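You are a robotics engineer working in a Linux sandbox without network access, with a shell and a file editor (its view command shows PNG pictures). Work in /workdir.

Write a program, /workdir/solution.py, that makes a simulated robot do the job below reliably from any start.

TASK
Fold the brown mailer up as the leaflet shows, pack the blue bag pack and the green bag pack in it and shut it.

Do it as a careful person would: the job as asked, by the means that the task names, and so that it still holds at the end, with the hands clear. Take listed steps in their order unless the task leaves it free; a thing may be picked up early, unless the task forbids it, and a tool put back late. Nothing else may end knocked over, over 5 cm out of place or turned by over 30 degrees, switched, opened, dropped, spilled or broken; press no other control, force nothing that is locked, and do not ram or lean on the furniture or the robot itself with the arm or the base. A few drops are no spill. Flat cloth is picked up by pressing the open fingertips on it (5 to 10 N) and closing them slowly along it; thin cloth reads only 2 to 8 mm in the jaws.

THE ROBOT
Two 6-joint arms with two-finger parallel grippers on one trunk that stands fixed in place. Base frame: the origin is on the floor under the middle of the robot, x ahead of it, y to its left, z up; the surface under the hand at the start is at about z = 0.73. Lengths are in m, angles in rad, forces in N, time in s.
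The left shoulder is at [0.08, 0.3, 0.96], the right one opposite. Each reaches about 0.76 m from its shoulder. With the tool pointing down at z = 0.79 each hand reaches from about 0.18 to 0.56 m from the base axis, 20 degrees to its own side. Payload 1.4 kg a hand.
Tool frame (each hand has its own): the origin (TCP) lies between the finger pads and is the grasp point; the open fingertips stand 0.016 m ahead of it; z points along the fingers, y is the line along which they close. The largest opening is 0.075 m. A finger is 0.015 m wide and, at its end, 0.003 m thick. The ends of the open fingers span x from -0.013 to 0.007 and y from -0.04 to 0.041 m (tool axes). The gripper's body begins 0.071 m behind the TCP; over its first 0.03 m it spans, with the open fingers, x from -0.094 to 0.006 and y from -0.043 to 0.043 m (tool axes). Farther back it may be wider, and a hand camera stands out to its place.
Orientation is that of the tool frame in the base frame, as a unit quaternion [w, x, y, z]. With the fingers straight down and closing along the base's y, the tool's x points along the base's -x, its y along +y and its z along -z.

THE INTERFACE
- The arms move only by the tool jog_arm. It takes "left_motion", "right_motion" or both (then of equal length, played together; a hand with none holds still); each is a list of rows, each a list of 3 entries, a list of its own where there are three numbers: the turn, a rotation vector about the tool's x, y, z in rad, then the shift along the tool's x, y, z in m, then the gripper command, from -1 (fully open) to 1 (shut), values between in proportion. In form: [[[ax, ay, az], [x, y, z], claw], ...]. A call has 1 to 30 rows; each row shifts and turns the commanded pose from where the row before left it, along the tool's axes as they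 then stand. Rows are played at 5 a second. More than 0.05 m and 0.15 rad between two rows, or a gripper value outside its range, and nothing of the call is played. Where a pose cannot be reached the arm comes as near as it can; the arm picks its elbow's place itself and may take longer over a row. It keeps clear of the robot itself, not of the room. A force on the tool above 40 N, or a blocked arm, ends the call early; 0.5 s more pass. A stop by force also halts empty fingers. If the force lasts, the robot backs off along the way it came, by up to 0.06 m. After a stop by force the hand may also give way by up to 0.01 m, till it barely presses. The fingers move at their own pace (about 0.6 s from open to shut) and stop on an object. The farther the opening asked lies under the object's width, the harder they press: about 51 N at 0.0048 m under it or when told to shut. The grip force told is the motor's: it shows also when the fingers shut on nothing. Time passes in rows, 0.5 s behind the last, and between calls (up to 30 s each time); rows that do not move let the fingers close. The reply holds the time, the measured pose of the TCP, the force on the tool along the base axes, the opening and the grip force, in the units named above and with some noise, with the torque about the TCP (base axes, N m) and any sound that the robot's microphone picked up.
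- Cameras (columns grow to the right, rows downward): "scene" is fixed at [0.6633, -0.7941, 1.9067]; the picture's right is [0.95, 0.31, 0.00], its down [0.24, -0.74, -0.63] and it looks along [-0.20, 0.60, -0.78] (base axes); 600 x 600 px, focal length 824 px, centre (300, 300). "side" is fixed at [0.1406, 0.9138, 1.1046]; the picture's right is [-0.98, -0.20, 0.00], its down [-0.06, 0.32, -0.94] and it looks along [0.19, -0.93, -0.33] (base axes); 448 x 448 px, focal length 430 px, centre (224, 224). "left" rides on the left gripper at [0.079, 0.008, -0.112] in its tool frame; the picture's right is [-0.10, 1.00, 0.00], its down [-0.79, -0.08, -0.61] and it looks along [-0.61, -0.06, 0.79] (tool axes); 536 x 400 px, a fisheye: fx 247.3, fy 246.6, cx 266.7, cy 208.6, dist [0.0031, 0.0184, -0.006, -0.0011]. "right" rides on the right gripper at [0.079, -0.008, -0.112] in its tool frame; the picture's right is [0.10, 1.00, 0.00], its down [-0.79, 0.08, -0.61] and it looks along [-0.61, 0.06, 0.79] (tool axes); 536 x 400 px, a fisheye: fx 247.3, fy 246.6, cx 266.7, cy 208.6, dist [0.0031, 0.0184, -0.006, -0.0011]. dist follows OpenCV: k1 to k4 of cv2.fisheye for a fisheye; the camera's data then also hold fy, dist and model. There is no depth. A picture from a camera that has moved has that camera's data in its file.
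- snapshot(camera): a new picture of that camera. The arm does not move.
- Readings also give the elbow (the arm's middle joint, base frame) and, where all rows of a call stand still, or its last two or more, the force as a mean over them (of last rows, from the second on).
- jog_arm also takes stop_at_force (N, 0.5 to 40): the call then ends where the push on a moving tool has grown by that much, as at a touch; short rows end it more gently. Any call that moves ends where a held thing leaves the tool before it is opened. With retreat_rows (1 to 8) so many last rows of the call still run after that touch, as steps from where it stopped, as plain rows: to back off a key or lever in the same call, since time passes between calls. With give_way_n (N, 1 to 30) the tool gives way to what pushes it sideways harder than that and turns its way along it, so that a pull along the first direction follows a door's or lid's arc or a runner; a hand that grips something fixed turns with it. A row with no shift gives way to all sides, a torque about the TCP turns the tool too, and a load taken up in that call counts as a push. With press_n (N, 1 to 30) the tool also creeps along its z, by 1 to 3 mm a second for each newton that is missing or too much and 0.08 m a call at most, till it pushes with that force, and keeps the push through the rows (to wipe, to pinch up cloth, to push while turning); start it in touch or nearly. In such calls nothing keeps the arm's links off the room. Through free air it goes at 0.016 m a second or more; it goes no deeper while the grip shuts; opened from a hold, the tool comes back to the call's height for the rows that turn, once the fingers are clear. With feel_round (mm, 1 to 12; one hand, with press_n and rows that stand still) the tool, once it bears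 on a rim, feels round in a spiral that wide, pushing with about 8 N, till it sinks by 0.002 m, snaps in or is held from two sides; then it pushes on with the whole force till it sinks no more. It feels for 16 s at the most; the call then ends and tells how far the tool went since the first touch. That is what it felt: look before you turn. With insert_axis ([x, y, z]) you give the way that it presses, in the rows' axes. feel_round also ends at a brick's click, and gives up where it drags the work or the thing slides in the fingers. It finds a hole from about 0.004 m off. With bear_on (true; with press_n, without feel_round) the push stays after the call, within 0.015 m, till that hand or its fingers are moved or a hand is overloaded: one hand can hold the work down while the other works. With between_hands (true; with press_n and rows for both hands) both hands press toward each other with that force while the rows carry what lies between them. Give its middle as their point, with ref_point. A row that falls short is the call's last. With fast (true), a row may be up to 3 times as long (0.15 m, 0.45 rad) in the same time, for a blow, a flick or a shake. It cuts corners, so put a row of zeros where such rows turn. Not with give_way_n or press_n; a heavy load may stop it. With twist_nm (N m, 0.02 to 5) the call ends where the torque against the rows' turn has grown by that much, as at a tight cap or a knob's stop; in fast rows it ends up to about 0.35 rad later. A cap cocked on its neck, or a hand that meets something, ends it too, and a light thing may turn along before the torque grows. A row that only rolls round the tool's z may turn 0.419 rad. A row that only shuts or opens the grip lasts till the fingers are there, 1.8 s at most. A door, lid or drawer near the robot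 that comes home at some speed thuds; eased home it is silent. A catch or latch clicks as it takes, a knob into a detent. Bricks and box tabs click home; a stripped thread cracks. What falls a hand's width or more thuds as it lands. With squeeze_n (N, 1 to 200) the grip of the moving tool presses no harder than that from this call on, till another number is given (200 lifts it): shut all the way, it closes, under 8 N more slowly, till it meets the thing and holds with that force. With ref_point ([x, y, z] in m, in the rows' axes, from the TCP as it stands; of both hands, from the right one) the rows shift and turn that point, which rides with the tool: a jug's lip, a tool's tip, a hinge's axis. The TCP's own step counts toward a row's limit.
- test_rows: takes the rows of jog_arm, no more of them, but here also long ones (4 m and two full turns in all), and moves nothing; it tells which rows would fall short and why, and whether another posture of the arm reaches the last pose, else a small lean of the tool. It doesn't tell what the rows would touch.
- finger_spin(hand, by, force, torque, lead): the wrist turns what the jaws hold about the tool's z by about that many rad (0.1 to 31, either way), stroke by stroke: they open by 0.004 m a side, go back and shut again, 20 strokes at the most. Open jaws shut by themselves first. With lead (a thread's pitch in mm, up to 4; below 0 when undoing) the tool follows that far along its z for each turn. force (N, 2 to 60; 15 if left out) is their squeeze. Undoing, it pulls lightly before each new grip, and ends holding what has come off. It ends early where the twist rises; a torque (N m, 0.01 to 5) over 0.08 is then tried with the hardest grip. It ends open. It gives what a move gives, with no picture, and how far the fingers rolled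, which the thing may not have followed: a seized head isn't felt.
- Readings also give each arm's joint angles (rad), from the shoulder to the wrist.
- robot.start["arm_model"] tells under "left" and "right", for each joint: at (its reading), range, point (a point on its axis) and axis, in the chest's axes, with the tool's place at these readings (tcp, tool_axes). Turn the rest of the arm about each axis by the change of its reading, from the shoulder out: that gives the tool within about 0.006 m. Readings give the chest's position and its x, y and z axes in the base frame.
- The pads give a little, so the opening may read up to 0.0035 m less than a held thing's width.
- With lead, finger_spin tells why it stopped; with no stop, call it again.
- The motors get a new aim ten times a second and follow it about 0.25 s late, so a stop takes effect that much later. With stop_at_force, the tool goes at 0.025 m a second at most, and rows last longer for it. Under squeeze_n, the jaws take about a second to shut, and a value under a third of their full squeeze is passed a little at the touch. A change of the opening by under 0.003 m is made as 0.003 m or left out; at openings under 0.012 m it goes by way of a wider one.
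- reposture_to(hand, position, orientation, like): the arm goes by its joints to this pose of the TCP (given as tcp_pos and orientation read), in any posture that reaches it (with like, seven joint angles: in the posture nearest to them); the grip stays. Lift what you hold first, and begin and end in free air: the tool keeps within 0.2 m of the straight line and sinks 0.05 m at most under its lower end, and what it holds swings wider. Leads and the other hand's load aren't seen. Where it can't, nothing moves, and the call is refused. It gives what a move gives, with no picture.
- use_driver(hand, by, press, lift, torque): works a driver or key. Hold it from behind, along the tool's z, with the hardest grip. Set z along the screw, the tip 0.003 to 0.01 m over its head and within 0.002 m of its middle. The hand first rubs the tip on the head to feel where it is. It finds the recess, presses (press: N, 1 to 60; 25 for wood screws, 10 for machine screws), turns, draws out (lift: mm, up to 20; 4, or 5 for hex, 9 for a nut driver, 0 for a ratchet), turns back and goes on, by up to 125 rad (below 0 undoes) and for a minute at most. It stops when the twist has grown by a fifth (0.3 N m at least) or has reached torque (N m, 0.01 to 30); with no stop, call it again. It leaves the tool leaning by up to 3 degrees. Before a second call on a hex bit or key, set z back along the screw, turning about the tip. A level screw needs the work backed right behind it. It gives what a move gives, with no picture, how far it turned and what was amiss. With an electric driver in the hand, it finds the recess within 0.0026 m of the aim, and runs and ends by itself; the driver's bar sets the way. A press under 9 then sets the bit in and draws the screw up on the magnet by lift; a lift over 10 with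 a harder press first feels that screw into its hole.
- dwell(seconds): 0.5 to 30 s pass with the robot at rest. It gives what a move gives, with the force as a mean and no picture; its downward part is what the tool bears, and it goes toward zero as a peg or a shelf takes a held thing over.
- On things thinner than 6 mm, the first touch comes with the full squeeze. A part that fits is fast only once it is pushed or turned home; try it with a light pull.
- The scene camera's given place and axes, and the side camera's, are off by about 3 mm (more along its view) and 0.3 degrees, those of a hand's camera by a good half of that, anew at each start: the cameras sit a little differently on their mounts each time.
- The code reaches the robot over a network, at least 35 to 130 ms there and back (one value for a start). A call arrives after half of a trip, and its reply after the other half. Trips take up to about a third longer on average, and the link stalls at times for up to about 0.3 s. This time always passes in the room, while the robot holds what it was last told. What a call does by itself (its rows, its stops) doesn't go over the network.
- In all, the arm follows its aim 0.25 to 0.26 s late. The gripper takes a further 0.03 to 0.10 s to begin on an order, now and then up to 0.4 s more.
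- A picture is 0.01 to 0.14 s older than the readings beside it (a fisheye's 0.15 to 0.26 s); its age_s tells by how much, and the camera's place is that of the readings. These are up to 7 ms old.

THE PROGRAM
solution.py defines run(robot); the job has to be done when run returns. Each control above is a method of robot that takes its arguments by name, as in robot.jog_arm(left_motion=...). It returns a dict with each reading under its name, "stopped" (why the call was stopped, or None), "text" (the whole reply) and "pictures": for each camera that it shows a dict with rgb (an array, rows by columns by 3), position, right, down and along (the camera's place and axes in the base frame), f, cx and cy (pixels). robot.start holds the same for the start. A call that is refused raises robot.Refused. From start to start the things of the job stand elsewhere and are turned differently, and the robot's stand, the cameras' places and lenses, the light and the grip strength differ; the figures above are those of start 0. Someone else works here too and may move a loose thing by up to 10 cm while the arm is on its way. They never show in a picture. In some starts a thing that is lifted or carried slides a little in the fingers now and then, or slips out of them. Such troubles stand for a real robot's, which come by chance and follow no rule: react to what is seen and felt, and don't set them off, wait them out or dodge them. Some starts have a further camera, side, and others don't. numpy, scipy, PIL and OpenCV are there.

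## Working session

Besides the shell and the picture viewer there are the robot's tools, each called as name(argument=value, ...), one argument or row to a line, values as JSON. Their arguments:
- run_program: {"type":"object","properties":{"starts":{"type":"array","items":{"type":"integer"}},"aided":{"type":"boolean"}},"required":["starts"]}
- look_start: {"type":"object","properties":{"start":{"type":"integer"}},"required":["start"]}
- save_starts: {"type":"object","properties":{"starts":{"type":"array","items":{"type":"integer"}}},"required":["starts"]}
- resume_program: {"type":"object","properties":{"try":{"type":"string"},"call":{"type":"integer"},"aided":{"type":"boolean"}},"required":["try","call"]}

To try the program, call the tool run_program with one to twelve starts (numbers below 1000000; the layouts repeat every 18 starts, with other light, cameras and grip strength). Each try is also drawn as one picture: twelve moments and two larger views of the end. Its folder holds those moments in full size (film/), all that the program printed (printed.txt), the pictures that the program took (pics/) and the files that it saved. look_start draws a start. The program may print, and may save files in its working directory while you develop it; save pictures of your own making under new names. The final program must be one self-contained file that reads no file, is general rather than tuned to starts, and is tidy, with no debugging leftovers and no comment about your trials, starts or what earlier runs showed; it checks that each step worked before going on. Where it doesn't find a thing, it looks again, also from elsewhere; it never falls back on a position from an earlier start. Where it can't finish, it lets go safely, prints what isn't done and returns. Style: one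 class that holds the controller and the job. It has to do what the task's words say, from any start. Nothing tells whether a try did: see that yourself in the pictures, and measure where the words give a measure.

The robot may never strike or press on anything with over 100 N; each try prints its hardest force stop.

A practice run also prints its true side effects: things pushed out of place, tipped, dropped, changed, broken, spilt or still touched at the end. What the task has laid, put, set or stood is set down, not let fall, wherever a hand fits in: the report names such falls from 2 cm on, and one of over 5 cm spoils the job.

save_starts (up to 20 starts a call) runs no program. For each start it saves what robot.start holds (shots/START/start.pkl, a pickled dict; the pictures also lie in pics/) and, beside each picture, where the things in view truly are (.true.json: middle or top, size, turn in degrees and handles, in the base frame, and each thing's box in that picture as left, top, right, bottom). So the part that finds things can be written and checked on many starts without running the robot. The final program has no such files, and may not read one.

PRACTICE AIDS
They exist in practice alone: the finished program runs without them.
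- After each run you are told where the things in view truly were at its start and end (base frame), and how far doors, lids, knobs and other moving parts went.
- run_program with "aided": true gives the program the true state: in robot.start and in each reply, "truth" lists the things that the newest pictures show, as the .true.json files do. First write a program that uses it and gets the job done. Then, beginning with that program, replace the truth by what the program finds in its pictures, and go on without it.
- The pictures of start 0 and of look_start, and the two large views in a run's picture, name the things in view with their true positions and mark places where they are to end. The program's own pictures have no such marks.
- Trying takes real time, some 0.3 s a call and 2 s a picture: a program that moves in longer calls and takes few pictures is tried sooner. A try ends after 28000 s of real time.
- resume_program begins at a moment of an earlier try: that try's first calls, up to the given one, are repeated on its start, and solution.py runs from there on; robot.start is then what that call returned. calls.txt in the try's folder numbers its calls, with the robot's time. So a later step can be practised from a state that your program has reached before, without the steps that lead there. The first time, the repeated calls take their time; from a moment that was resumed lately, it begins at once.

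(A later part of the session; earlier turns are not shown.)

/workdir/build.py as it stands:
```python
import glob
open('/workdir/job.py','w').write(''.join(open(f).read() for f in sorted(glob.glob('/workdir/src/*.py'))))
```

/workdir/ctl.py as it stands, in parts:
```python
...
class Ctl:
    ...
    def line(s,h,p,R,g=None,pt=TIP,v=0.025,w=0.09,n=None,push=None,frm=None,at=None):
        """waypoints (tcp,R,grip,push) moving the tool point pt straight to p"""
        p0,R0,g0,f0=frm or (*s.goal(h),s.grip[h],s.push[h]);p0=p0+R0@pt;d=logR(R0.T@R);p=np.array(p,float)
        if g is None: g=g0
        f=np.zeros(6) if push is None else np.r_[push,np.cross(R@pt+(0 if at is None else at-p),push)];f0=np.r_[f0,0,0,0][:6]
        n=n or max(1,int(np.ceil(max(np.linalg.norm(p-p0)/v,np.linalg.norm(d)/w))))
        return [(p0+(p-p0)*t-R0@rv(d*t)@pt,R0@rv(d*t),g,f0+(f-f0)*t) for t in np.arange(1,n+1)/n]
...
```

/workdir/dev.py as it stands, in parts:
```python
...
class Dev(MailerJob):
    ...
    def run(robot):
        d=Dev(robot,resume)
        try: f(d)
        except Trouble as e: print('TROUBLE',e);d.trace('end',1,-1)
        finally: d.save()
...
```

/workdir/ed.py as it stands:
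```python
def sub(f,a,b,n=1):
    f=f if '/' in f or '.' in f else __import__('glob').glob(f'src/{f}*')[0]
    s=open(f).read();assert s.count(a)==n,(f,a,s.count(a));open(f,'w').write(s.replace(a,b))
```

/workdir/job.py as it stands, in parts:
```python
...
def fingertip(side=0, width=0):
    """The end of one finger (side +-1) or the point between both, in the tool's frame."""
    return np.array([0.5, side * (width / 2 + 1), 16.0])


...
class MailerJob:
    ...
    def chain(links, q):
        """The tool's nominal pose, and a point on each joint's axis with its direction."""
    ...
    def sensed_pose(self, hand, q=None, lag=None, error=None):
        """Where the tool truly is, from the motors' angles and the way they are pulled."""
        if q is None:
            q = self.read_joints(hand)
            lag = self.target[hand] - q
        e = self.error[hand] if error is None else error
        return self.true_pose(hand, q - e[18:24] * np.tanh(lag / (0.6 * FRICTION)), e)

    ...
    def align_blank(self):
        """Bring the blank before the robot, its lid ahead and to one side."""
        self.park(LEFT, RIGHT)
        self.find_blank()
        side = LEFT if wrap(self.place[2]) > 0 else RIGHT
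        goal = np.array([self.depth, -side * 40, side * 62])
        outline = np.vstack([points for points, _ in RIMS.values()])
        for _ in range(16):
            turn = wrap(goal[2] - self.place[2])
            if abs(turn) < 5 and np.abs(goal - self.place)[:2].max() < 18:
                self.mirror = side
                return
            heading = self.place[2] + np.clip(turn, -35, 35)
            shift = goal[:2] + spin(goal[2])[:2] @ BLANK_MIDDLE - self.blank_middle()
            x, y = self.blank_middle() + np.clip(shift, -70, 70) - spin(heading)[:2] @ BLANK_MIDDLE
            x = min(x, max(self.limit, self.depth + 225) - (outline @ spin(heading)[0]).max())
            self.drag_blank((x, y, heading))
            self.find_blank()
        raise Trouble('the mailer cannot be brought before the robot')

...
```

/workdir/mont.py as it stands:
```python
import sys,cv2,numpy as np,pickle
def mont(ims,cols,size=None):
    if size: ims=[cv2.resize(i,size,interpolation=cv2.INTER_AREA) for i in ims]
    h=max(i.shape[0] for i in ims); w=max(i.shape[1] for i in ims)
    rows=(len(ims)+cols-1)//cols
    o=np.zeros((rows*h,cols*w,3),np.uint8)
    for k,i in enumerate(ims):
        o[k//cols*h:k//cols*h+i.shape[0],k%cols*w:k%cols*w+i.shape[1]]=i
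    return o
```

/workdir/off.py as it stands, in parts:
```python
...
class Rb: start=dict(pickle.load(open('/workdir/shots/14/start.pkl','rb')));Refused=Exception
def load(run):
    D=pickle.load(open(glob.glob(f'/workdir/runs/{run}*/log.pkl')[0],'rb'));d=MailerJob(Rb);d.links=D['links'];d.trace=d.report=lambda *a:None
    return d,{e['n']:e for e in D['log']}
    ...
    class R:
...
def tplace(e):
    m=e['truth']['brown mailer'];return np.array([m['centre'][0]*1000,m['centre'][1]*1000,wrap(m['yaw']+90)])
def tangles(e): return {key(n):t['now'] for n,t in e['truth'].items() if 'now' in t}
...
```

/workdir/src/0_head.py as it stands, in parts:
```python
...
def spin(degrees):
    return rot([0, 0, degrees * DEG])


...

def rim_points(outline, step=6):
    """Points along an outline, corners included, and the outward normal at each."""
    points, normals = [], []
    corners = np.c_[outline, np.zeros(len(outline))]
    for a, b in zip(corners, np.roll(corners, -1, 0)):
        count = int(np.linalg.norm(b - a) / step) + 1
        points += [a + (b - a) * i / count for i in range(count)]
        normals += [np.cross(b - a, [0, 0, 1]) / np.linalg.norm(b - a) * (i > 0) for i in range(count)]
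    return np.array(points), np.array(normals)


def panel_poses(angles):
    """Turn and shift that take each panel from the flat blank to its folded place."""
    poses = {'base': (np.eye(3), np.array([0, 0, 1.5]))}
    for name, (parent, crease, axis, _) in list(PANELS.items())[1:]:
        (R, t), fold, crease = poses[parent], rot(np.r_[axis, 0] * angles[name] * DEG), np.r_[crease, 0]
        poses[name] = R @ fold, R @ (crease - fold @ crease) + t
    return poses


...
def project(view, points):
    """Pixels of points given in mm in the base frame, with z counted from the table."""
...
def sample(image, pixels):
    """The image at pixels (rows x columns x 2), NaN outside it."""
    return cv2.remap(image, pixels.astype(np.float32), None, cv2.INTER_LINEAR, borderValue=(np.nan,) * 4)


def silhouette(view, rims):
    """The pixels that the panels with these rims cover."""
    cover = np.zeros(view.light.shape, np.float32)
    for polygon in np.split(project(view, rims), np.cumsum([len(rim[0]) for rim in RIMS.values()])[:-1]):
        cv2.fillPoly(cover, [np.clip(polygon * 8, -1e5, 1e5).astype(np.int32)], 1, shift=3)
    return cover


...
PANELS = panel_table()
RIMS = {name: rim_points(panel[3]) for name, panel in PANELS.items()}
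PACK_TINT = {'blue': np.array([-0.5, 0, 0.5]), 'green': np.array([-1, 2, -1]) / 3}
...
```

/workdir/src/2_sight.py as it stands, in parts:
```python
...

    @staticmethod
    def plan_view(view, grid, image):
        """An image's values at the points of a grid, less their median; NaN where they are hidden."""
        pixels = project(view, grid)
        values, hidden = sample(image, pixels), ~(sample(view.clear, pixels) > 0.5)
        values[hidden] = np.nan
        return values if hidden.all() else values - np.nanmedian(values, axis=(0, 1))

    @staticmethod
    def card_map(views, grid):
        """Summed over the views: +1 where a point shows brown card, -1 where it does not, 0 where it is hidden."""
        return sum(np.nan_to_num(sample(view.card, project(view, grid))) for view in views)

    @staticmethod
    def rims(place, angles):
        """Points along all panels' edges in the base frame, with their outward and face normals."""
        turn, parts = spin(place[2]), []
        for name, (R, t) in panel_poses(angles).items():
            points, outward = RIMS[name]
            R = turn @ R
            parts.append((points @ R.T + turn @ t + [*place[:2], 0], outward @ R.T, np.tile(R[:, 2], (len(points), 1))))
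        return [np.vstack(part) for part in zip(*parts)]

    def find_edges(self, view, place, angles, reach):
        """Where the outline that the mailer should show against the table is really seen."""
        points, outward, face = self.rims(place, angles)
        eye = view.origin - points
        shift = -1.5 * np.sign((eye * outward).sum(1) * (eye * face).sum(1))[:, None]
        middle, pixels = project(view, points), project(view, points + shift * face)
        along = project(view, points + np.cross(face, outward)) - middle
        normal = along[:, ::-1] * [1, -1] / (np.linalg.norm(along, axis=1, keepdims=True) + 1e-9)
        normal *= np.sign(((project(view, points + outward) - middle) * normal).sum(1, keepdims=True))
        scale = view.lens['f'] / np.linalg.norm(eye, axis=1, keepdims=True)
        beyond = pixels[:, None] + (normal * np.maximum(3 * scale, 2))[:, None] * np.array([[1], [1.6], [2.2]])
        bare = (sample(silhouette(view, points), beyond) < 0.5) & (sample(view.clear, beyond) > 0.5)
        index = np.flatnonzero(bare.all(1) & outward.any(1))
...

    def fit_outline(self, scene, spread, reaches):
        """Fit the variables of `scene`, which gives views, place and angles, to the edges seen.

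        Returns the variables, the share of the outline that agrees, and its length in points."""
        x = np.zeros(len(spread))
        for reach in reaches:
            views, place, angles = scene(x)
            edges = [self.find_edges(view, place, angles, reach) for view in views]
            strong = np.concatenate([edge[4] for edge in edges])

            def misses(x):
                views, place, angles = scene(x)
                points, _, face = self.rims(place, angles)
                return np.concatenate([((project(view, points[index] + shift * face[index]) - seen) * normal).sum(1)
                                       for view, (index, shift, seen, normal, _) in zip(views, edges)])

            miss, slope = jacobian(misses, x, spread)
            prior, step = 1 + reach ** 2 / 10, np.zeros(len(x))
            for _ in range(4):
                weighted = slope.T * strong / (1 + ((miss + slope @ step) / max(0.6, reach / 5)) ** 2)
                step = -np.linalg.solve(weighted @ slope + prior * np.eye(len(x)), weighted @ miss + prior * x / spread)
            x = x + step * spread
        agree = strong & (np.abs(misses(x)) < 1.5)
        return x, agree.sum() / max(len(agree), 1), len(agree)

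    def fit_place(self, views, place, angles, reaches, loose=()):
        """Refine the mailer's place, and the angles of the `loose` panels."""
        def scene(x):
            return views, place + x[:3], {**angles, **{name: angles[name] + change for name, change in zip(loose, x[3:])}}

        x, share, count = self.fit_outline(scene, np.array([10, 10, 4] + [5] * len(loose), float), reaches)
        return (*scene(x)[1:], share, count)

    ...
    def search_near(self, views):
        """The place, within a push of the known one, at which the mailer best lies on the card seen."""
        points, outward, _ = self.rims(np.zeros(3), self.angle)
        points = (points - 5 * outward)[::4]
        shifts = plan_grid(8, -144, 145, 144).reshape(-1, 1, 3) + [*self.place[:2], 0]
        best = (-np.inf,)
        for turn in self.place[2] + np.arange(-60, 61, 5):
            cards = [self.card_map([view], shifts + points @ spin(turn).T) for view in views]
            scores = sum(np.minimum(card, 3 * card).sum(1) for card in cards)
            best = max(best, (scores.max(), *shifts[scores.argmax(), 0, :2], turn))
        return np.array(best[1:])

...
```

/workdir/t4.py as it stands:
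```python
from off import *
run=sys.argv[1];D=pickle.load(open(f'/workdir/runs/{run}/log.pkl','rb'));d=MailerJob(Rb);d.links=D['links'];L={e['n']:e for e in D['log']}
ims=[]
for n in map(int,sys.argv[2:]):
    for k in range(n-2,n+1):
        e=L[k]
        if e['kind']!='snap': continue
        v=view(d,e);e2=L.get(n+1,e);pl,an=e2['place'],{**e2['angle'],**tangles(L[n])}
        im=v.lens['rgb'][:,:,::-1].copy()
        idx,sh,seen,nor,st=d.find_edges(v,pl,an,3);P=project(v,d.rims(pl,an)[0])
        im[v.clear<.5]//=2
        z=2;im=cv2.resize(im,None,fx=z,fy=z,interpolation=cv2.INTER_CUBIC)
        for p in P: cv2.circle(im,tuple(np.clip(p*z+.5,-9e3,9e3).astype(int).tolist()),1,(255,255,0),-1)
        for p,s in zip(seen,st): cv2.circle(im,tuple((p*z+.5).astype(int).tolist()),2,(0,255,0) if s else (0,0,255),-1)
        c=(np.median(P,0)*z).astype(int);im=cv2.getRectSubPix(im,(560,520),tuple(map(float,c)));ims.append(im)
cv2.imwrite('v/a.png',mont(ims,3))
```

View /workdir/v/a.png

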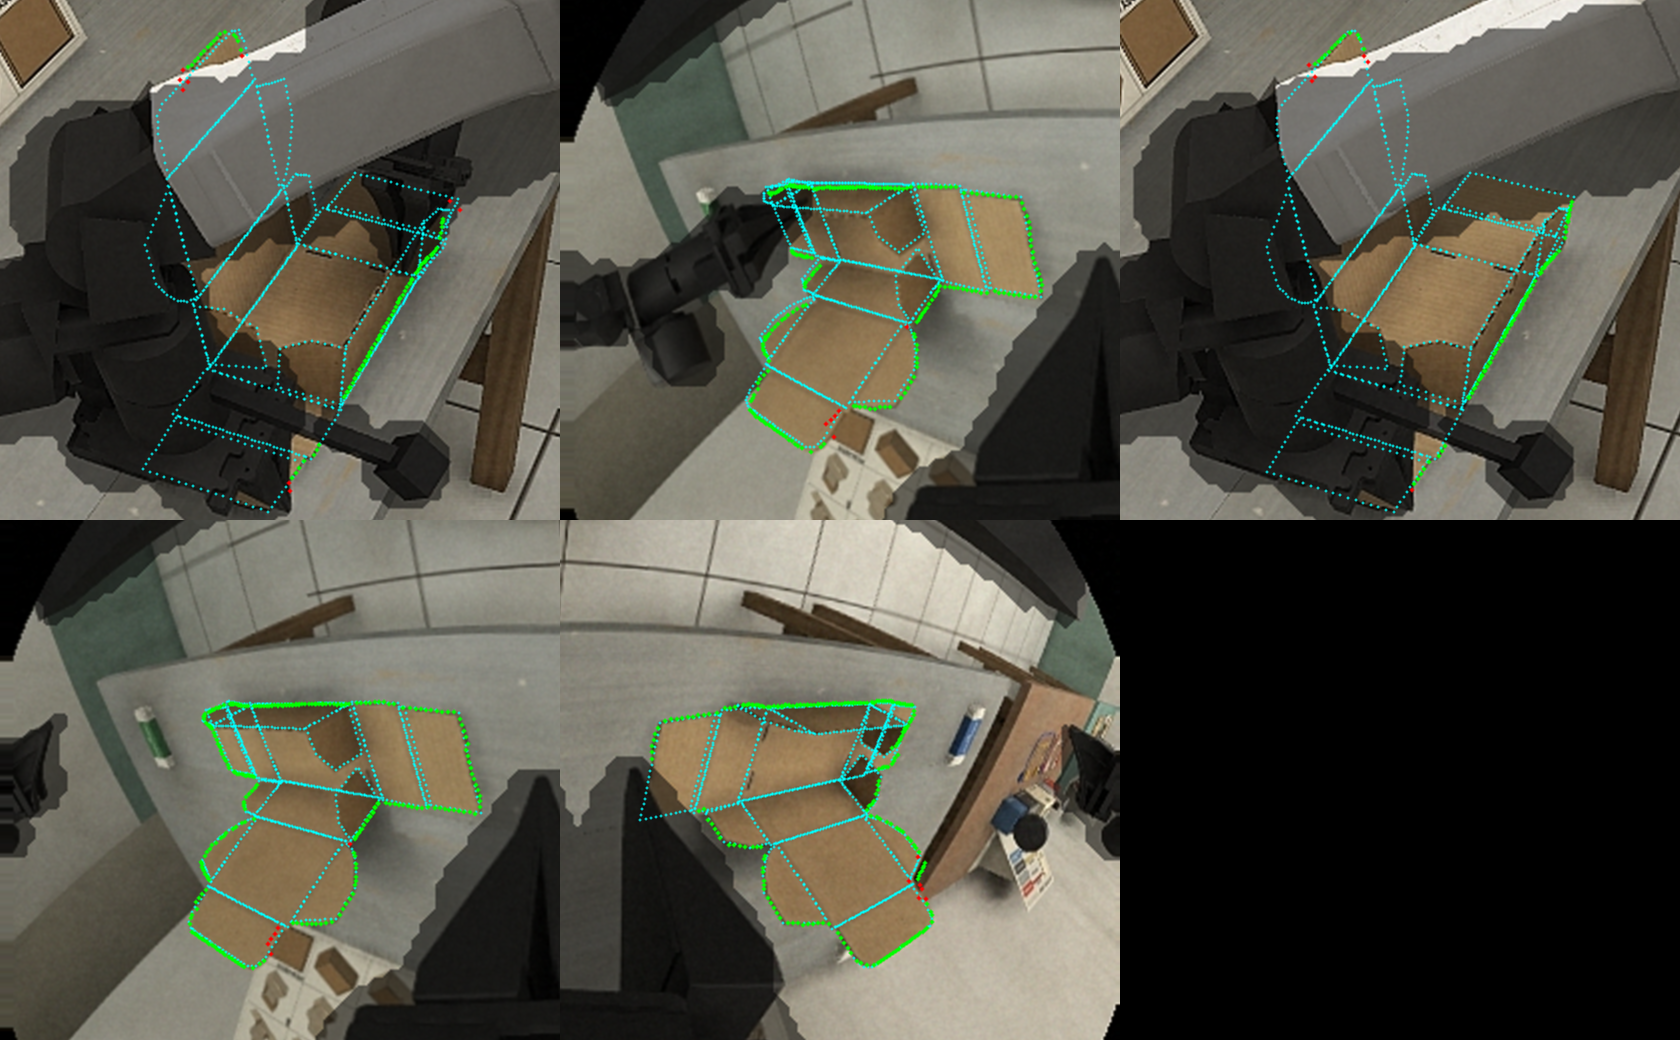

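```bash
cd /workdir; python - <<'E'
from off import *
ims=[]
for run,ns in(('055_start2',(39,42,50,52,57)),('055_start12',(31,))):
    D=pickle.load(open(f'runs/{run}/log.pkl','rb'));L={e['n']:e for e in D['log']};d=MailerJob(Rb);d.links=D['links']
    for n in ns:
        im=L[n]['cam']['rgb'][:,:,::-1].copy();ims.append(cv2.resize(im,(536,400)))
    for n in range(41,58) if run[-1]=='2' and run[-2]=='t' else (33,):
        e=L[n];d.reading=e['r'];d.target=e['target'];d.error=e['error'];p,R=d.sensed_pose(-1);t=e['truth']['green bag pack']
        print(n,e['kind'],(p-[0,0,.73])*1000+R@fingertip(),(R*100).round()[:,1:].T.ravel(),e['r']['right_wrist_force'],e['r']['right_grip_width'],np.array(t['centre'])*1000,t['yaw'],t.get('tilt'),t['n'],np.round(e['r']['right_joint angles'],2))
cv2.imwrite('v/a.png',mont(ims,3))
E
grep camera runs/055_start2/full.txt | head -8
```

```text
41 jog_arm [ 312.7 -287.5   71.8] [-100.   -6.    0.   -2.   34.  -94.] [3.2, -1.5, -0.3] 0.0751 [ 317. -287.  738.] -96.0 0 41 [-0.   0.2  0.   2.3  0.7  1.2 -1.7]
42 snap [ 312.7 -287.5   71.8] [-100.   -6.    0.   -2.   34.  -94.] [3.2, -1.5, -0.3] 0.0751 [ 317. -287.  738.] -96.0 0 42 [-0.   0.2  0.   2.3  0.7  1.2 -1.7]
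43 jog_arm [ 301.8 -294.3   15.6] [-100.    8.    5.   -2.   34.  -94.] [1.0, -1.9, 20.4] 0.0751 [ 261. -247.  738.] -95.0 0 43 [-0.1  0.3  0.   2.4  0.4  1.2 -1.5]
44 jog_arm [ 292.1 -292.1   14.9] [-99.   9.   9.  -5.  35. -94.] [0.9, -2.3, 15.3] 0.0492 [ 264. -247.  738.] -95.0 0 44 [-0.1  0.4  0.   2.4  0.5  1.2 -1.5]
45 jog_arm [ 405.  -465.2    1.1] [ -5. 100.   2.  33.   4. -94.] [0.9, 0.5, 4.0] 0.0 [ 271. -249.  738.] -91.0 0 45 [-0.5  0.7  0.   2.   0.3  1.4 -0.5]
46 jog_arm [ 411.2 -471.1   75.2] [ -4. 100.   1.  35.   2. -94.] [-1.0, 0.1, -2.4] 0.0747 [ 271. -249.  738.] -91.0 0 46 [-0.5  0.5  0.   1.9  0.5  1.4 -0.5]
47 snap [ 411.2 -471.1   75.2] [ -4. 100.   1.  35.   2. -94.] [-1.0, 0.1, -2.4] 0.0747 [ 271. -249.  738.] -91.0 0 47 [-0.5  0.5  0.   1.9  0.5  1.4 -0.5]
48 jog_arm [ 422.  -348.3  207.8] [ -4. 100.   2.  16.   3. -99.] [-1.6, -0.8, -3.2] 0.0747 [ 271. -249.  738.] -91.0 0 48 [-0.1  0.4  0.   1.4  1.2  1.5 -0.2]
49 snap [ 422.  -348.3  207.8] [ -4. 100.   2.  16.   3. -99.] [-1.6, -0.8, -3.2] 0.0747 [ 271. -249.  738.] -91.0 0 49 [-0.1  0.4  0.   1.4  1.2  1.5 -0.2]
50 snap [ 422.  -348.3  207.8] [ -4. 100.   2.  16.   3. -99.] [-1.6, -0.8, -3.2] 0.0747 [ 271. -249.  738.] -91.0 0 50 [-0.1  0.4  0.   1.4  1.2  1.5 -0.2]
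51 jog_arm [ 268.8 -247.1   70.6] [-100.   -5.    0.   -2.   34.  -94.] [2.8, 0.4, -0.4] 0.0747 [ 271. -249.  738.] -91.0 0 51 [ 0.2  0.   0.   2.5  0.6  1.2 -1.5]
52 snap [ 268.8 -247.1   70.6] [-100.   -5.    0.   -2.   34.  -94.] [2.8, 0.4, -0.4] 0.0747 [ 271. -249.  738.] -91.0 0 52 [ 0.2  0.   0.   2.5  0.6  1.2 -1.5]
53 jog_arm [ 254.5 -255.2    2. ] [-100.   -4.    4.   -5.   34.  -94.] [-0.8, 0.8, 7.7] 0.0747 [ 288. -249.  757.] -97.0 90 53 [ 0.1  0.3  0.   2.6  0.3  1.2 -1.5]
54 jog_arm [ 257.5 -254.1    0.7] [-100.   -5.    3.   -4.   34.  -94.] [1.9, 0.0, -1.5] 0.0448 [ 277. -249.  757.] -92.0 90 54 [ 0.1  0.3  0.   2.6  0.3  1.2 -1.5]
55 jog_arm [ 274.1 -250.2   73.5] [-100.   -4.   -3.    1.   36.  -93.] [-0.6, -0.8, -1.3] 0.0747 [ 274. -249.  757.] -91.0 90 55 [ 0.1  0.   0.   2.5  0.6  1.2 -1.5]
56 jog_arm [ 267.5 -251.5   73.9] [-100.   -4.   -1.   -1.   35.  -93.] [-0.7, -0.5, -2.3] 0.0747 [ 274. -249.  757.] -91.0 90 56 [ 0.1 -0.   0.   2.5  0.6  1.2 -1.5]
57 snap [ 267.5 -251.5   73.9] [-100.   -4.   -1.   -1.   35.  -93.] [-0.7, -0.5, -2.3] 0.0747 [ 274. -249.  757.] -91.0 90 57 [ 0.1 -0.   0.   2.5  0.6  1.2 -1.5]
33 jog_arm [ 296.7 -198.4   70.5] [-45.  89.   0.  50.  26. -83.] [3.8, -1.8, 19.1] 0.0 [ 292. -182.  738.] 158.0 0 33 [ 0.4 -0.1  0.   2.8 -0.1  1.5 -0.1]
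[6] camera [-10.1 -12.1  -1.4] [-1.1 -3.8  0. ] 0.96 157
[8] camera [ 0.3 -0.6  0.3] [ 0.3  0.1 -0.2] 0.91 152
[10] camera [-0.3 -0.  -0.1] [-0.1 -0.7  0. ] 0.98 165
[12] camera [-3.1  2.1  0.4] [-0.2  0.3 -0.2] 0.98 178
[14] camera [-6.6  4.1 -0.2] [-0.7 -2.4 -2.4] 0.97 137
[16] camera [-0.7 -1.6 -3.9] [ 1.7 -0.3 -0.5] 0.96 112
[19] camera [ 1.  -7.5  1. ] [-0.4  0.1  0.2] 0.93 92
[21] camera [0.3 1.6 0. ] [-0.4  0.   0.2] 0.98 189
```

View /workdir/v/a.png

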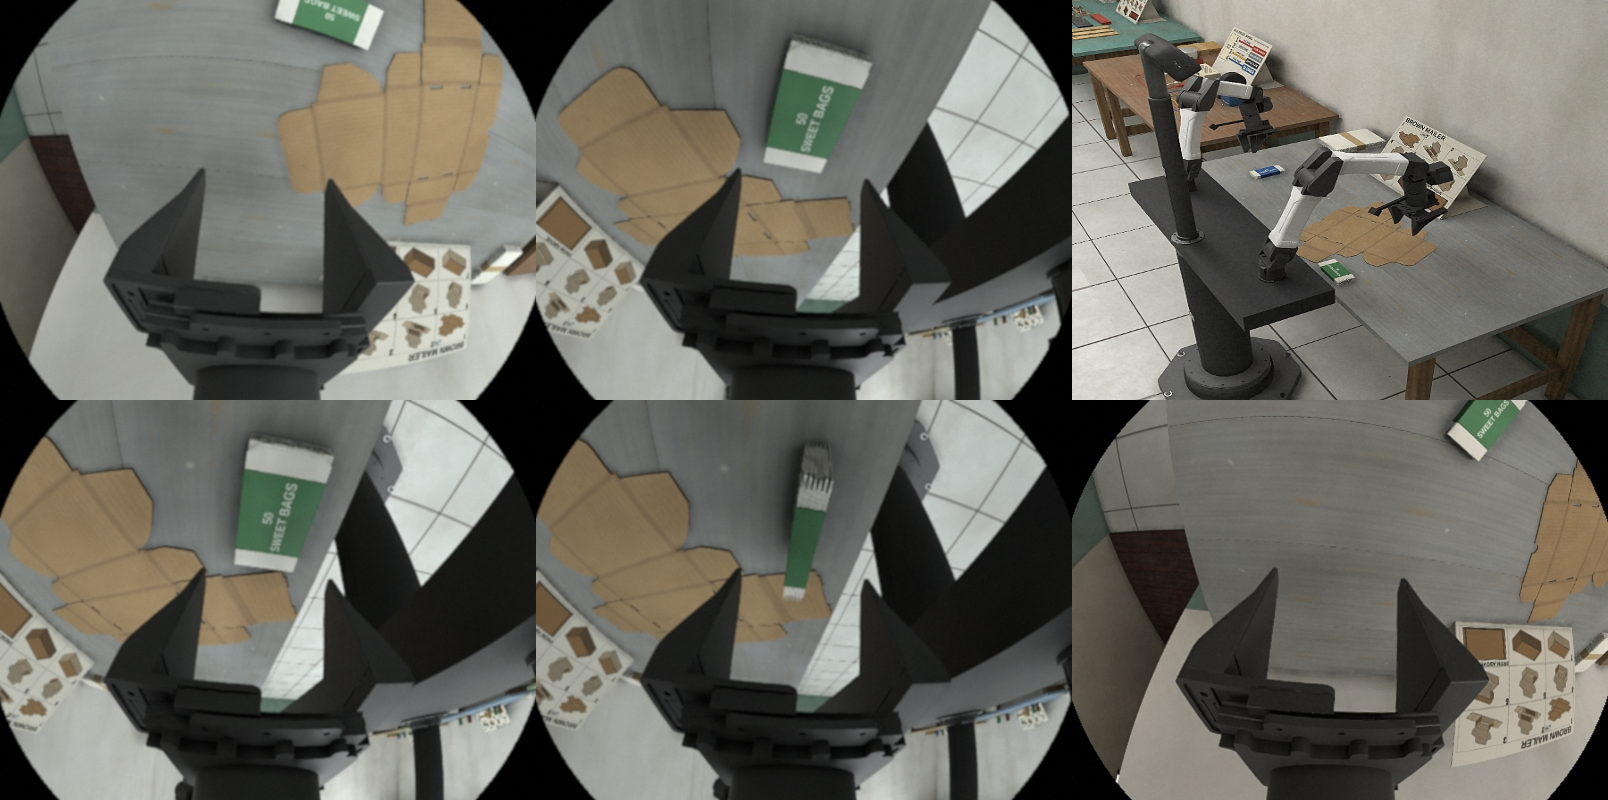

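```bash
cd /workdir; cat > fr.py <<'E'
from off import *
import os
rows={j:[] for j in range(6)}
for f in sorted(glob.glob('runs/0[45]*/log.pkl')):
    D=pickle.load(open(f,'rb'));d=MailerJob(Rb);d.links=D['links'];prev=None
    if not D['log'] or 'target' not in D['log'][0]: continue
    for e in D['log']:
        if e['kind']!='jog_arm' or e['r'].get('stopped') or any('reach' in k for k in e['r']): prev=e;continue
        for h in NAME:
            if prev is None: continue
            q=np.array(e['r'][NAME[h]+'_joint angles'])[JOINTS];q0=np.array(prev['r'][NAME[h]+'_joint angles'])[JOINTS];t=e['target'][h]
            p,R,P,A=d.chain(d.links[h],q)
            if p[2]<.73+.075 : continue
            out=np.r_[(P[3]-P[0])[:2],0];out/=np.linalg.norm(out);cg=p+R@[-.04,0,-.12]
            for j in range(6):
                if abs(q[j]-q0[j])>3*DEG and np.sign(t[j]-q[j])==np.sign(q[j]-q0[j]):
                    tq=[np.cross(c-P[j],[0,0,-1])@A[j] if k>j else 0 for c,k in((P[2],2),(P[3],3),(cg,6))]
                    rows[j].append((np.sign(t[j]-q[j]),abs(t[j]-q[j])/DEG,*tq,int(f.split('start')[1].split('/')[0]),h))
        prev=e
pickle.dump(rows,open('v/fr.pkl','wb'))
E
python fr.py; python - <<'E'
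import pickle,numpy as np,cv2
rows=pickle.load(open('v/fr.pkl','rb'))
im=np.full((700,1200,3),255,np.uint8)
for j in range(6):
    a=np.array(rows[j]);x=a[:,2]*.5+a[:,3]*.5+a[:,4];ox,oy=400*(j%3),350*(j//3)
    lo,hi=x.min()-1e-3,x.max()+1e-3
    for v in range(-3,4): cv2.line(im,(ox,oy+175-55*v),(ox+390,oy+175-55*v),(200,200,200))
    cv2.putText(im,f'j{j+1} {lo:.2f}..{hi:.2f} n={len(a)}',(ox+5,oy+20),0,.5,(0,0,0))
    for xx,r in zip(x,a): cv2.circle(im,(int(ox+10+370*(xx-lo)/(hi-lo)),int(oy+175-55*r[0]*min(r[1],3.1))),2,[(255,0,0),(0,150,0),(0,0,255),(200,0,200),(0,160,200),(0,0,0),(150,150,0)][int(r[5])%7],-1)
cv2.imwrite('v/b.png',im)
E
python t4.py 055_start9 151; python -c "
import cv2,numpy as np
a=cv2.imread('v/a.png');b=cv2.imread('v/b.png');cv2.imwrite('v/a.png',np.vstack([b,np.pad(a[:,:1120],((0,0),(0,80),(0,0)))]))"
```

```text
(no output)
```

View /workdir/v/a.png

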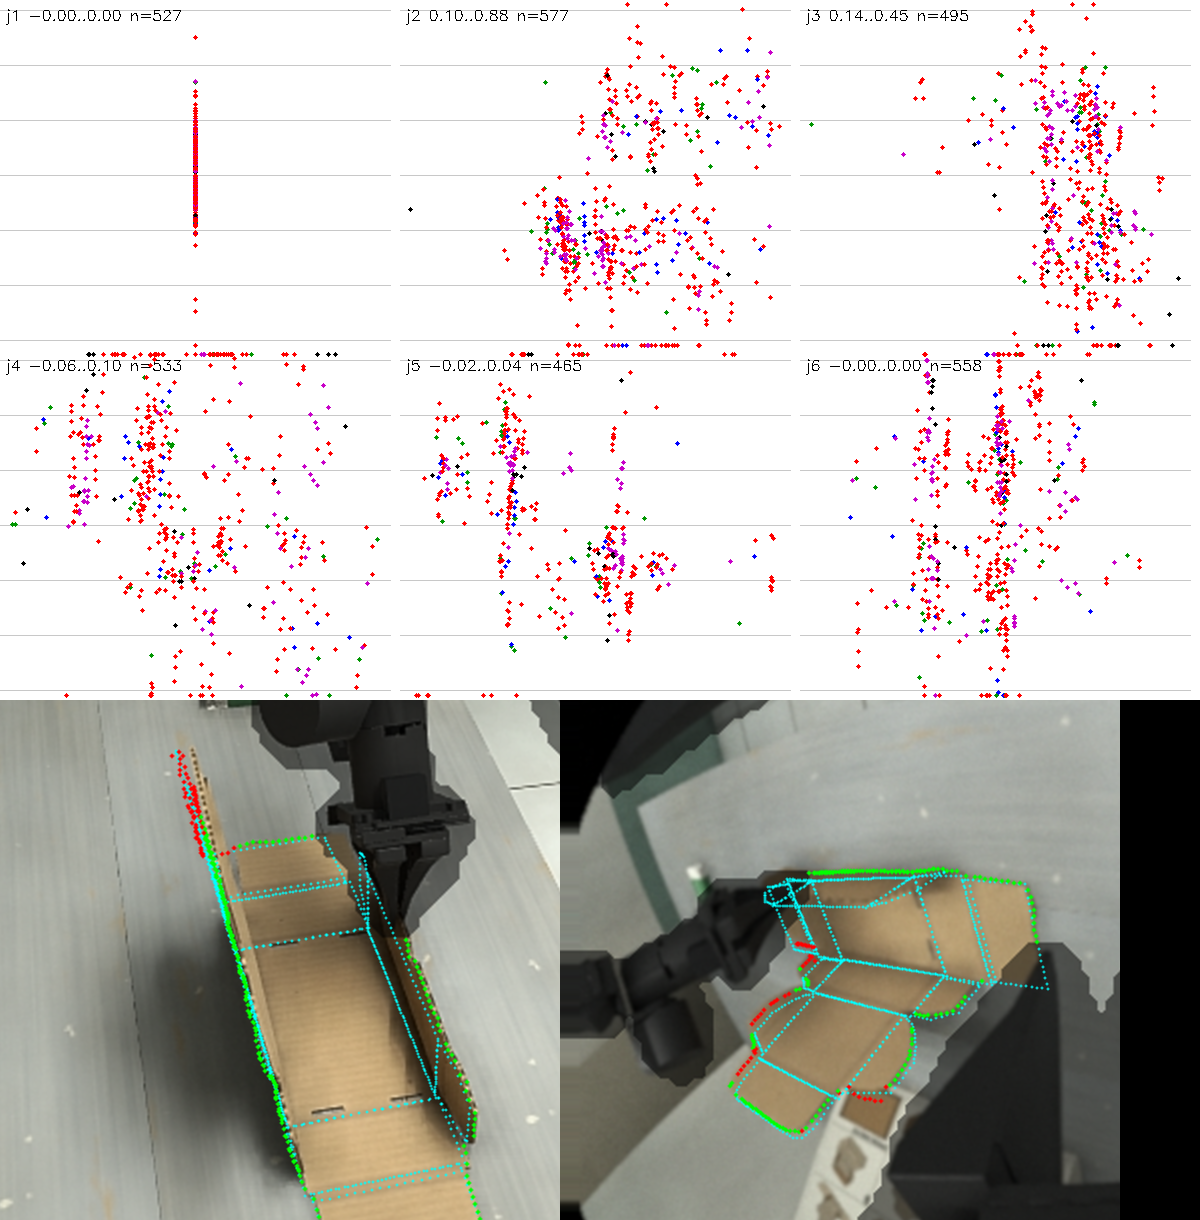

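```bash
cd /workdir; python - <<'E'
from ed import sub
s=open('src/2_sight.py').read()
a=s.index("    @staticmethod\n    def rims(");b=s.index("    def fit_outline(")
s=s[:a]+'''    @staticmethod
    def rims(place, angles):
        """Points along the edges of both faces of every panel, in the base frame, and the edges' directions."""
        turn, parts = spin(place[2]), []
        for name, (R, t) in panel_poses(angles).items():
            parts += [((points @ R.T + t) @ turn.T + [*place[:2], 0], along @ (turn @ R).T) for points, along in RIMS[name]]
        return [np.vstack(part) for part in zip(*parts)]

    def find_edges(self, view, place, angles, reach):
        """Where the outline that the mailer should show against the table is really seen."""
        points, along = self.rims(place, angles)
        cover, pixels = silhouette(view, points), project(view, points)
        scale = view.lens['f'] / np.linalg.norm(view.origin - points, axis=1, keepdims=True)
        along = project(view, points + along) - pixels
        length = np.linalg.norm(along, axis=1, keepdims=True)
        index = np.tile(np.flatnonzero(length > 0.35 * scale), 2)
        normal = along[index, ::-1] / length[index] * np.repeat([(1, -1), (-1, 1)], len(index) // 2, axis=0)
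        beyond = pixels[index, None] + (normal * np.maximum(3 * scale[index], 2))[:, None] * np.array([[1], [1.6], [2.2]])
        bare = ((sample(cover, beyond) < 0.5) & (sample(view.clear, beyond) > 0.5)).all(1)
        index, normal = index[bare], normal[bare]
        apart = (pixels[index] - pixels[index, None]) @ [1, 1j] / (normal @ [1, 1j] * scale[index, 0])[:, None]
        outdone = (np.abs(apart.imag) < 3.5) & (apart.real > 0.1) & (apart.real < 10) & (normal @ normal.T > 0.7)
        index, normal = index[~outdone.any(1)], normal[~outdone.any(1)]
        if not len(index):
            return index, normal, normal, np.zeros(0, bool)
        grain, steps = np.maximum(1.2 * scale[index], 1), np.arange(-reach - 1.5, reach + 1.6, 0.5)
        lines = pixels[index, None] + (normal * grain)[:, None] * steps[:, None]
        warmth, light = sample(view.warmth, lines), sample(view.light, lines)
        drop = np.nan_to_num(warmth[:, :-4] - warmth[:, 4:]) * (light[:, 4:] > 35)
        peak = drop[:, 1:-1].argmax(1) + 1
        before, top, after = (drop[np.arange(len(peak)), peak + i] for i in (-1, 0, 1))
        offset = steps[peak + 2] + np.clip((before - after) / np.minimum(before - 2 * top + after, -1e-6) / 4, -0.5, 0.5)
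        return index, pixels[index] + normal * grain * offset[:, None], normal / grain, top > 0.03

'''+s[b:]
open('src/2_sight.py','w').write(s)
sub('2',"edge[4] for","edge[3] for")
sub('2',"""                points, _, face = self.rims(place, angles)
                return np.concatenate([((project(view, points[index] + shift * face[index]) - seen) * normal).sum(1)
                                       for view, (index, shift, seen, normal, _) in zip(views, edges)])""","""                points = self.rims(place, angles)[0]
                return np.concatenate([((project(view, points[index]) - seen) * normal).sum(1)
                                       for view, (index, seen, normal, _) in zip(views, edges)])""")
sub('2',"""        points, outward, _ = self.rims(np.zeros(3), self.angle)
        points = (points - 5 * outward)[::4]
""","""        points = np.vstack([(rim_points(PANELS[name][3], inset=5)[0] @ R.T + t)[::4]
                            for name, (R, t) in panel_poses(self.angle).items()])
""")
s=open('src/0_head.py').read()
a=s.index("def rim_points(");b=s.index("def panel_poses(")
s=s[:a]+'''def rim_points(outline, height=0, inset=0):
    """Points every few mm along an outline, and its direction at each but the corners."""
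    points, directions = [], []
    corners = np.c_[outline, np.full(len(outline), height)]
    for a, b in zip(corners, np.roll(corners, -1, 0)):
        count, along = int(np.linalg.norm(b - a) / 6) + 1, (b - a) / np.linalg.norm(b - a)
        points += [a + (b - a) * i / count + inset * np.cross([0, 0, 1], along) for i in range(count)]
        directions += [along * (i > 0) for i in range(count)]
    return np.array(points), np.array(directions)


'''+s[b:]
open('src/0_head.py','w').write(s)
sub('0',"RIMS = {name: rim_points(panel[3]) for name, panel in PANELS.items()}","RIMS = {name: [rim_points(panel[3], face) for face in (-1.5, 1.5)] for name, panel in PANELS.items()}")
sub('0',"""    for polygon in np.split(project(view, rims), np.cumsum([len(rim[0]) for rim in RIMS.values()])[:-1]):""","""    ends = np.cumsum([len(points) for faces in RIMS.values() for points, _ in faces])
    for polygon in np.split(project(view, rims), ends[:-1]):""")
sub('3',"outline = np.vstack([points for points, _ in RIMS.values()])","outline = self.rims(np.zeros(3), self.angle)[0]")
sub('t4.py',"idx,sh,seen,nor,st=","idx,seen,nor,st=")
E
cat > t5.py <<'E'
"""replay the looks of runs offline"""
from off import *
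import re
def looks(run):
    D=pickle.load(open(f'/workdir/runs/{run}/log.pkl','rb'));d=MailerJob(Rb);d.links=D['links'];L={e['n']:e for e in D['log']}
    for l in open(f'/workdir/runs/{run}/full.txt'):
        m=re.match(r'\[(\d+)\] look',l)
        if m:
            n=int(m[1]);k=n
            while L[k]['c']!='scene': k-=1
            yield d,n,[view(d,L[i]) for i in range(k,n+1)],L[n]
if __name__=='__main__':
  rng=np.random.default_rng(0)
  for run in sys.argv[2:]:
    for d,n,views,e in list(looks(run))[:int(sys.argv[1])]:
        T=tangles(e);tp=tplace(e);A={**dict.fromkeys(PANELS,0.),**T};o=f'{run} {n}';t0=time.time()
        for k in range(3):
            a=dict(A);loose=['back'] if a['back']>10 else ['front'];a[loose[0]]+=(-7,0,7)[k]
            p,a,sh,c=d.fit_place(views,tp+rng.normal(size=3)*[7,7,2.5],a,(14,10,7,5,3,2,2),loose)
            o+=f' | {p-tp} {a[loose[0]]-A[loose[0]]:+.1f} {sh:.2f}'
        print(o,c,f'{(time.time()-t0)/3:.1f}s')
E
python t5.py 13 055_start3 055_start9
sed -i "s/if e\['kind'\]!='jog_arm' or/if e['kind']!='jog_arm' or not(NX.get(e['n']+1) and NX[e['n']+1]['kind']=='snap' and ('055' in f or e['n']<86)) or/; s/d.links=D\['links'\];prev=None/d.links=D['links'];prev=None;NX={e['n']:e for e in D['log']}/" fr.py; python fr.py; python - <<'E'
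import pickle,numpy as np
np.set_printoptions(precision=2,suppress=True,linewidth=200)
rows=pickle.load(open('v/fr.pkl','rb'))
for j in range(6):
    a=np.array(rows[j])
    for s in(1,-1):
        b=a[a[:,0]==s];x=b[:,2]*.5+b[:,3]*.5+b[:,4];o=np.argsort(x)
        print(j+1,s,len(b),'q10,50,90',np.percentile(b[:,1],(10,50,90)),'| by torque',[(round(np.median(x[k]),2),round(np.median(b[k,1]),2)) for k in np.array_split(o,4)] if j in(1,2,3) else '')
E
```

```text
055_start3 121 | [-2.   1.2  0.2] -2.6 0.90 | [-2.   1.1  0.1] -1.6 0.90 | [-1.9  1.1  0.1] -0.7 0.91 423 0.2s
055_start3 134 | [-1.1 -0.1 -0.1] -0.5 0.85 | [-1.3 -0.1 -0.2] +0.3 0.85 | [-1.3 -0.1 -0.2] +0.4 0.84 221 0.1s
055_start3 141 | [-0.1  0.8  0.1] +0.0 0.97 | [-0.1  0.8  0.1] +0.0 0.97 | [-0.1  0.8  0.1] +0.1 0.97 349 0.1s
055_start3 154 | [ 0.9  2.4 -0.3] -0.1 0.93 | [ 1.   2.4 -0.3] -0.1 0.93 | [ 1.   2.4 -0.3] -0.0 0.93 472 0.2s
055_start3 162 | [ 0.6  0.2 -0.2] -0.2 0.96 | [ 0.8  0.2 -0.2] -0.2 0.96 | [ 0.7  0.4 -0.2] -0.1 0.95 241 0.1s
055_start3 169 | [1.1 2.  0.3] -0.0 0.97 | [1.2 2.  0.3] -0.0 0.97 | [1.2 2.  0.3] -0.0 0.97 249 0.1s
055_start3 176 | [1.8 1.6 0.2] +0.4 0.94 | [1.8 1.5 0.2] +0.5 0.94 | [1.8 1.6 0.2] +0.5 0.93 270 0.1s
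055_start3 182 | [0.6 2.6 0.2] +0.1 0.94 | [0.7 2.6 0.2] +0.1 0.94 | [0.6 2.6 0.2] +0.1 0.94 528 0.2s
055_start3 199 | [ 0.2  1.3 -0.2] +0.2 0.95 | [ 0.2  1.3 -0.2] +0.2 0.95 | [ 0.2  1.4 -0.2] +0.2 0.95 503 0.2s
055_start3 216 | [ 0.6  2.  -0.5] +0.1 0.95 | [ 0.6  2.1 -0.5] +0.1 0.95 | [ 0.7  2.  -0.5] +0.1 0.95 496 0.2s
055_start3 233 | [ 0.6  3.  -0. ] +0.1 0.91 | [ 0.6  3.  -0. ] +0.1 0.91 | [ 0.6  3.  -0.1] +0.2 0.92 498 0.2s
055_start3 250 | [-0.2  3.1  0.6] +0.1 0.95 | [-0.2  3.1  0.6] +0.1 0.95 | [-0.2  3.1  0.6] +0.1 0.95 496 0.2s
055_start3 267 | [-0.1  3.1  0. ] +0.2 0.95 | [-0.1  3.   0. ] +0.2 0.95 | [-0.1  3.   0. ] +0.2 0.95 501 0.2s
055_start9 110 | [-2.3 -5.9  0.1] +0.5 0.86 | [-2.2 -5.9  0.1] +1.0 0.85 | [-2.3 -5.8  0.1] +1.8 0.85 676 0.2s
055_start9 123 | [-4.9 -7.7  0.1] -5.8 0.68 | [-4.7 -7.5  0.2] -1.3 0.82 | [-4.6 -7.4  0.2] -1.3 0.82 358 0.1s
055_start9 130 | [-3.3 -5.9 -0.7] -0.9 0.86 | [-3.4 -5.8 -0.7] -0.9 0.86 | [-3.4 -5.8 -0.7] -0.8 0.86 370 0.1s
055_start9 143 | [-1.6 -6.9 -0.1] +0.1 0.89 | [-1.6 -6.9 -0.1] +0.1 0.89 | [-1.6 -6.9 -0.1] +0.1 0.89 609 0.2s
055_start9 151 | [-1.5 -6.6  0.2] +0.0 0.83 | [-1.5 -6.6  0.2] +0.1 0.83 | [-1.5 -6.5  0.2] +0.1 0.83 333 0.1s
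055_start9 158 | [-2.6 -6.1 -0.1] -0.1 0.80 | [-2.6 -6.1 -0.1] -0.1 0.80 | [ 2.9 -4.3  2.5] +2.7 0.57 367 0.1s
055_start9 165 | [-2.6 -7.3 -0.2] -0.1 0.84 | [-2.6 -7.3 -0.2] -0.1 0.84 | [-2.6 -7.4 -0.2] -0.1 0.84 388 0.1s
055_start9 171 | [-2.1 -8.  -0.2] +0.0 0.83 | [-2.1 -8.  -0.2] +0.0 0.83 | [-2.  -7.9 -0.2] +0.0 0.83 664 0.2s
055_start9 179 | [-0.6 -5.7  0.2] +0.2 0.89 | [-0.6 -5.6  0.2] +0.2 0.90 | [-0.6 -5.7  0.2] +0.2 0.90 338 0.1s
055_start9 186 | [-1.9 -4.9  0.2] +0.1 0.92 | [-1.9 -5.   0.2] +0.1 0.92 | [-1.8 -5.   0.2] +0.1 0.92 349 0.1s
055_start9 193 | [-2.7 -6.2  0.1] -0.2 0.91 | [-2.7 -6.1  0.1] -0.2 0.91 | [-2.7 -6.2  0.1] -0.2 0.90 372 0.1s
055_start9 199 | [-1.2 -5.4 -0.5] +0.1 0.93 | [-1.2 -5.4 -0.5] +0.1 0.93 | [-1.2 -5.4 -0.5] +0.1 0.93 343 0.1s
055_start9 222 | [-0.6 -3.   0.2] +0.3 0.85 | [-0.7 -3.   0.2] +0.3 0.87 | [ 5.9 -2.3  2.6] +3.1 0.66 316 0.1s
1 1 108 q10,50,90 [0.12 0.38 0.86] | by torque 
1 -1 125 q10,50,90 [0.08 0.27 0.62] | by torque 
2 1 91 q10,50,90 [0.38 0.98 1.8 ] | by torque [(np.float64(0.58), np.float64(0.91)), (np.float64(0.62), np.float64(0.89)), (np.float64(0.72), np.float64(1.27)), (np.float64(0.83), np.float64(1.41))]
2 -1 189 q10,50,90 [0.62 1.19 1.86] | by torque [(np.float64(0.41), np.float64(0.88)), (np.float64(0.47), np.float64(1.19)), (np.float64(0.52), np.float64(1.43)), (np.float64(0.66), np.float64(1.36))]
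3 1 109 q10,50,90 [0.31 0.9  1.72] | by torque [(np.float64(0.33), np.float64(1.21)), (np.float64(0.34), np.float64(0.66)), (np.float64(0.36), np.float64(1.06)), (np.float64(0.38), np.float64(0.73))]
3 -1 120 q10,50,90 [0.41 1.04 2.22] | by torque [(np.float64(0.34), np.float64(0.67)), (np.float64(0.36), np.float64(1.26)), (np.float64(0.38), np.float64(1.24)), (np.float64(0.39), np.float64(1.07))]
4 1 114 q10,50,90 [0.15 0.93 2.06] | by torque [(np.float64(-0.03), np.float64(0.53)), (np.float64(-0.03), np.float64(1.21)), (np.float64(-0.0), np.float64(1.0)), (np.float64(0.01), np.float64(1.2))]
4 -1 99 q10,50,90 [0.17 0.88 2.07] | by torque [(np.float64(0.0), np.float64(0.86)), (np.float64(0.01), np.float64(0.88)), (np.float64(0.03), np.float64(0.77)), (np.float64(0.07), np.float64(1.31))]
5 1 127 q10,50,90 [0.27 1.14 1.94] | by torque 
5 -1 92 q10,50,90 [0.19 0.69 1.07] | by torque 
6 1 149 q10,50,90 [0.39 1.2  1.9 ] | by torque 
6 -1 92 q10,50,90 [0.23 0.82 1.74] | by torque 
```

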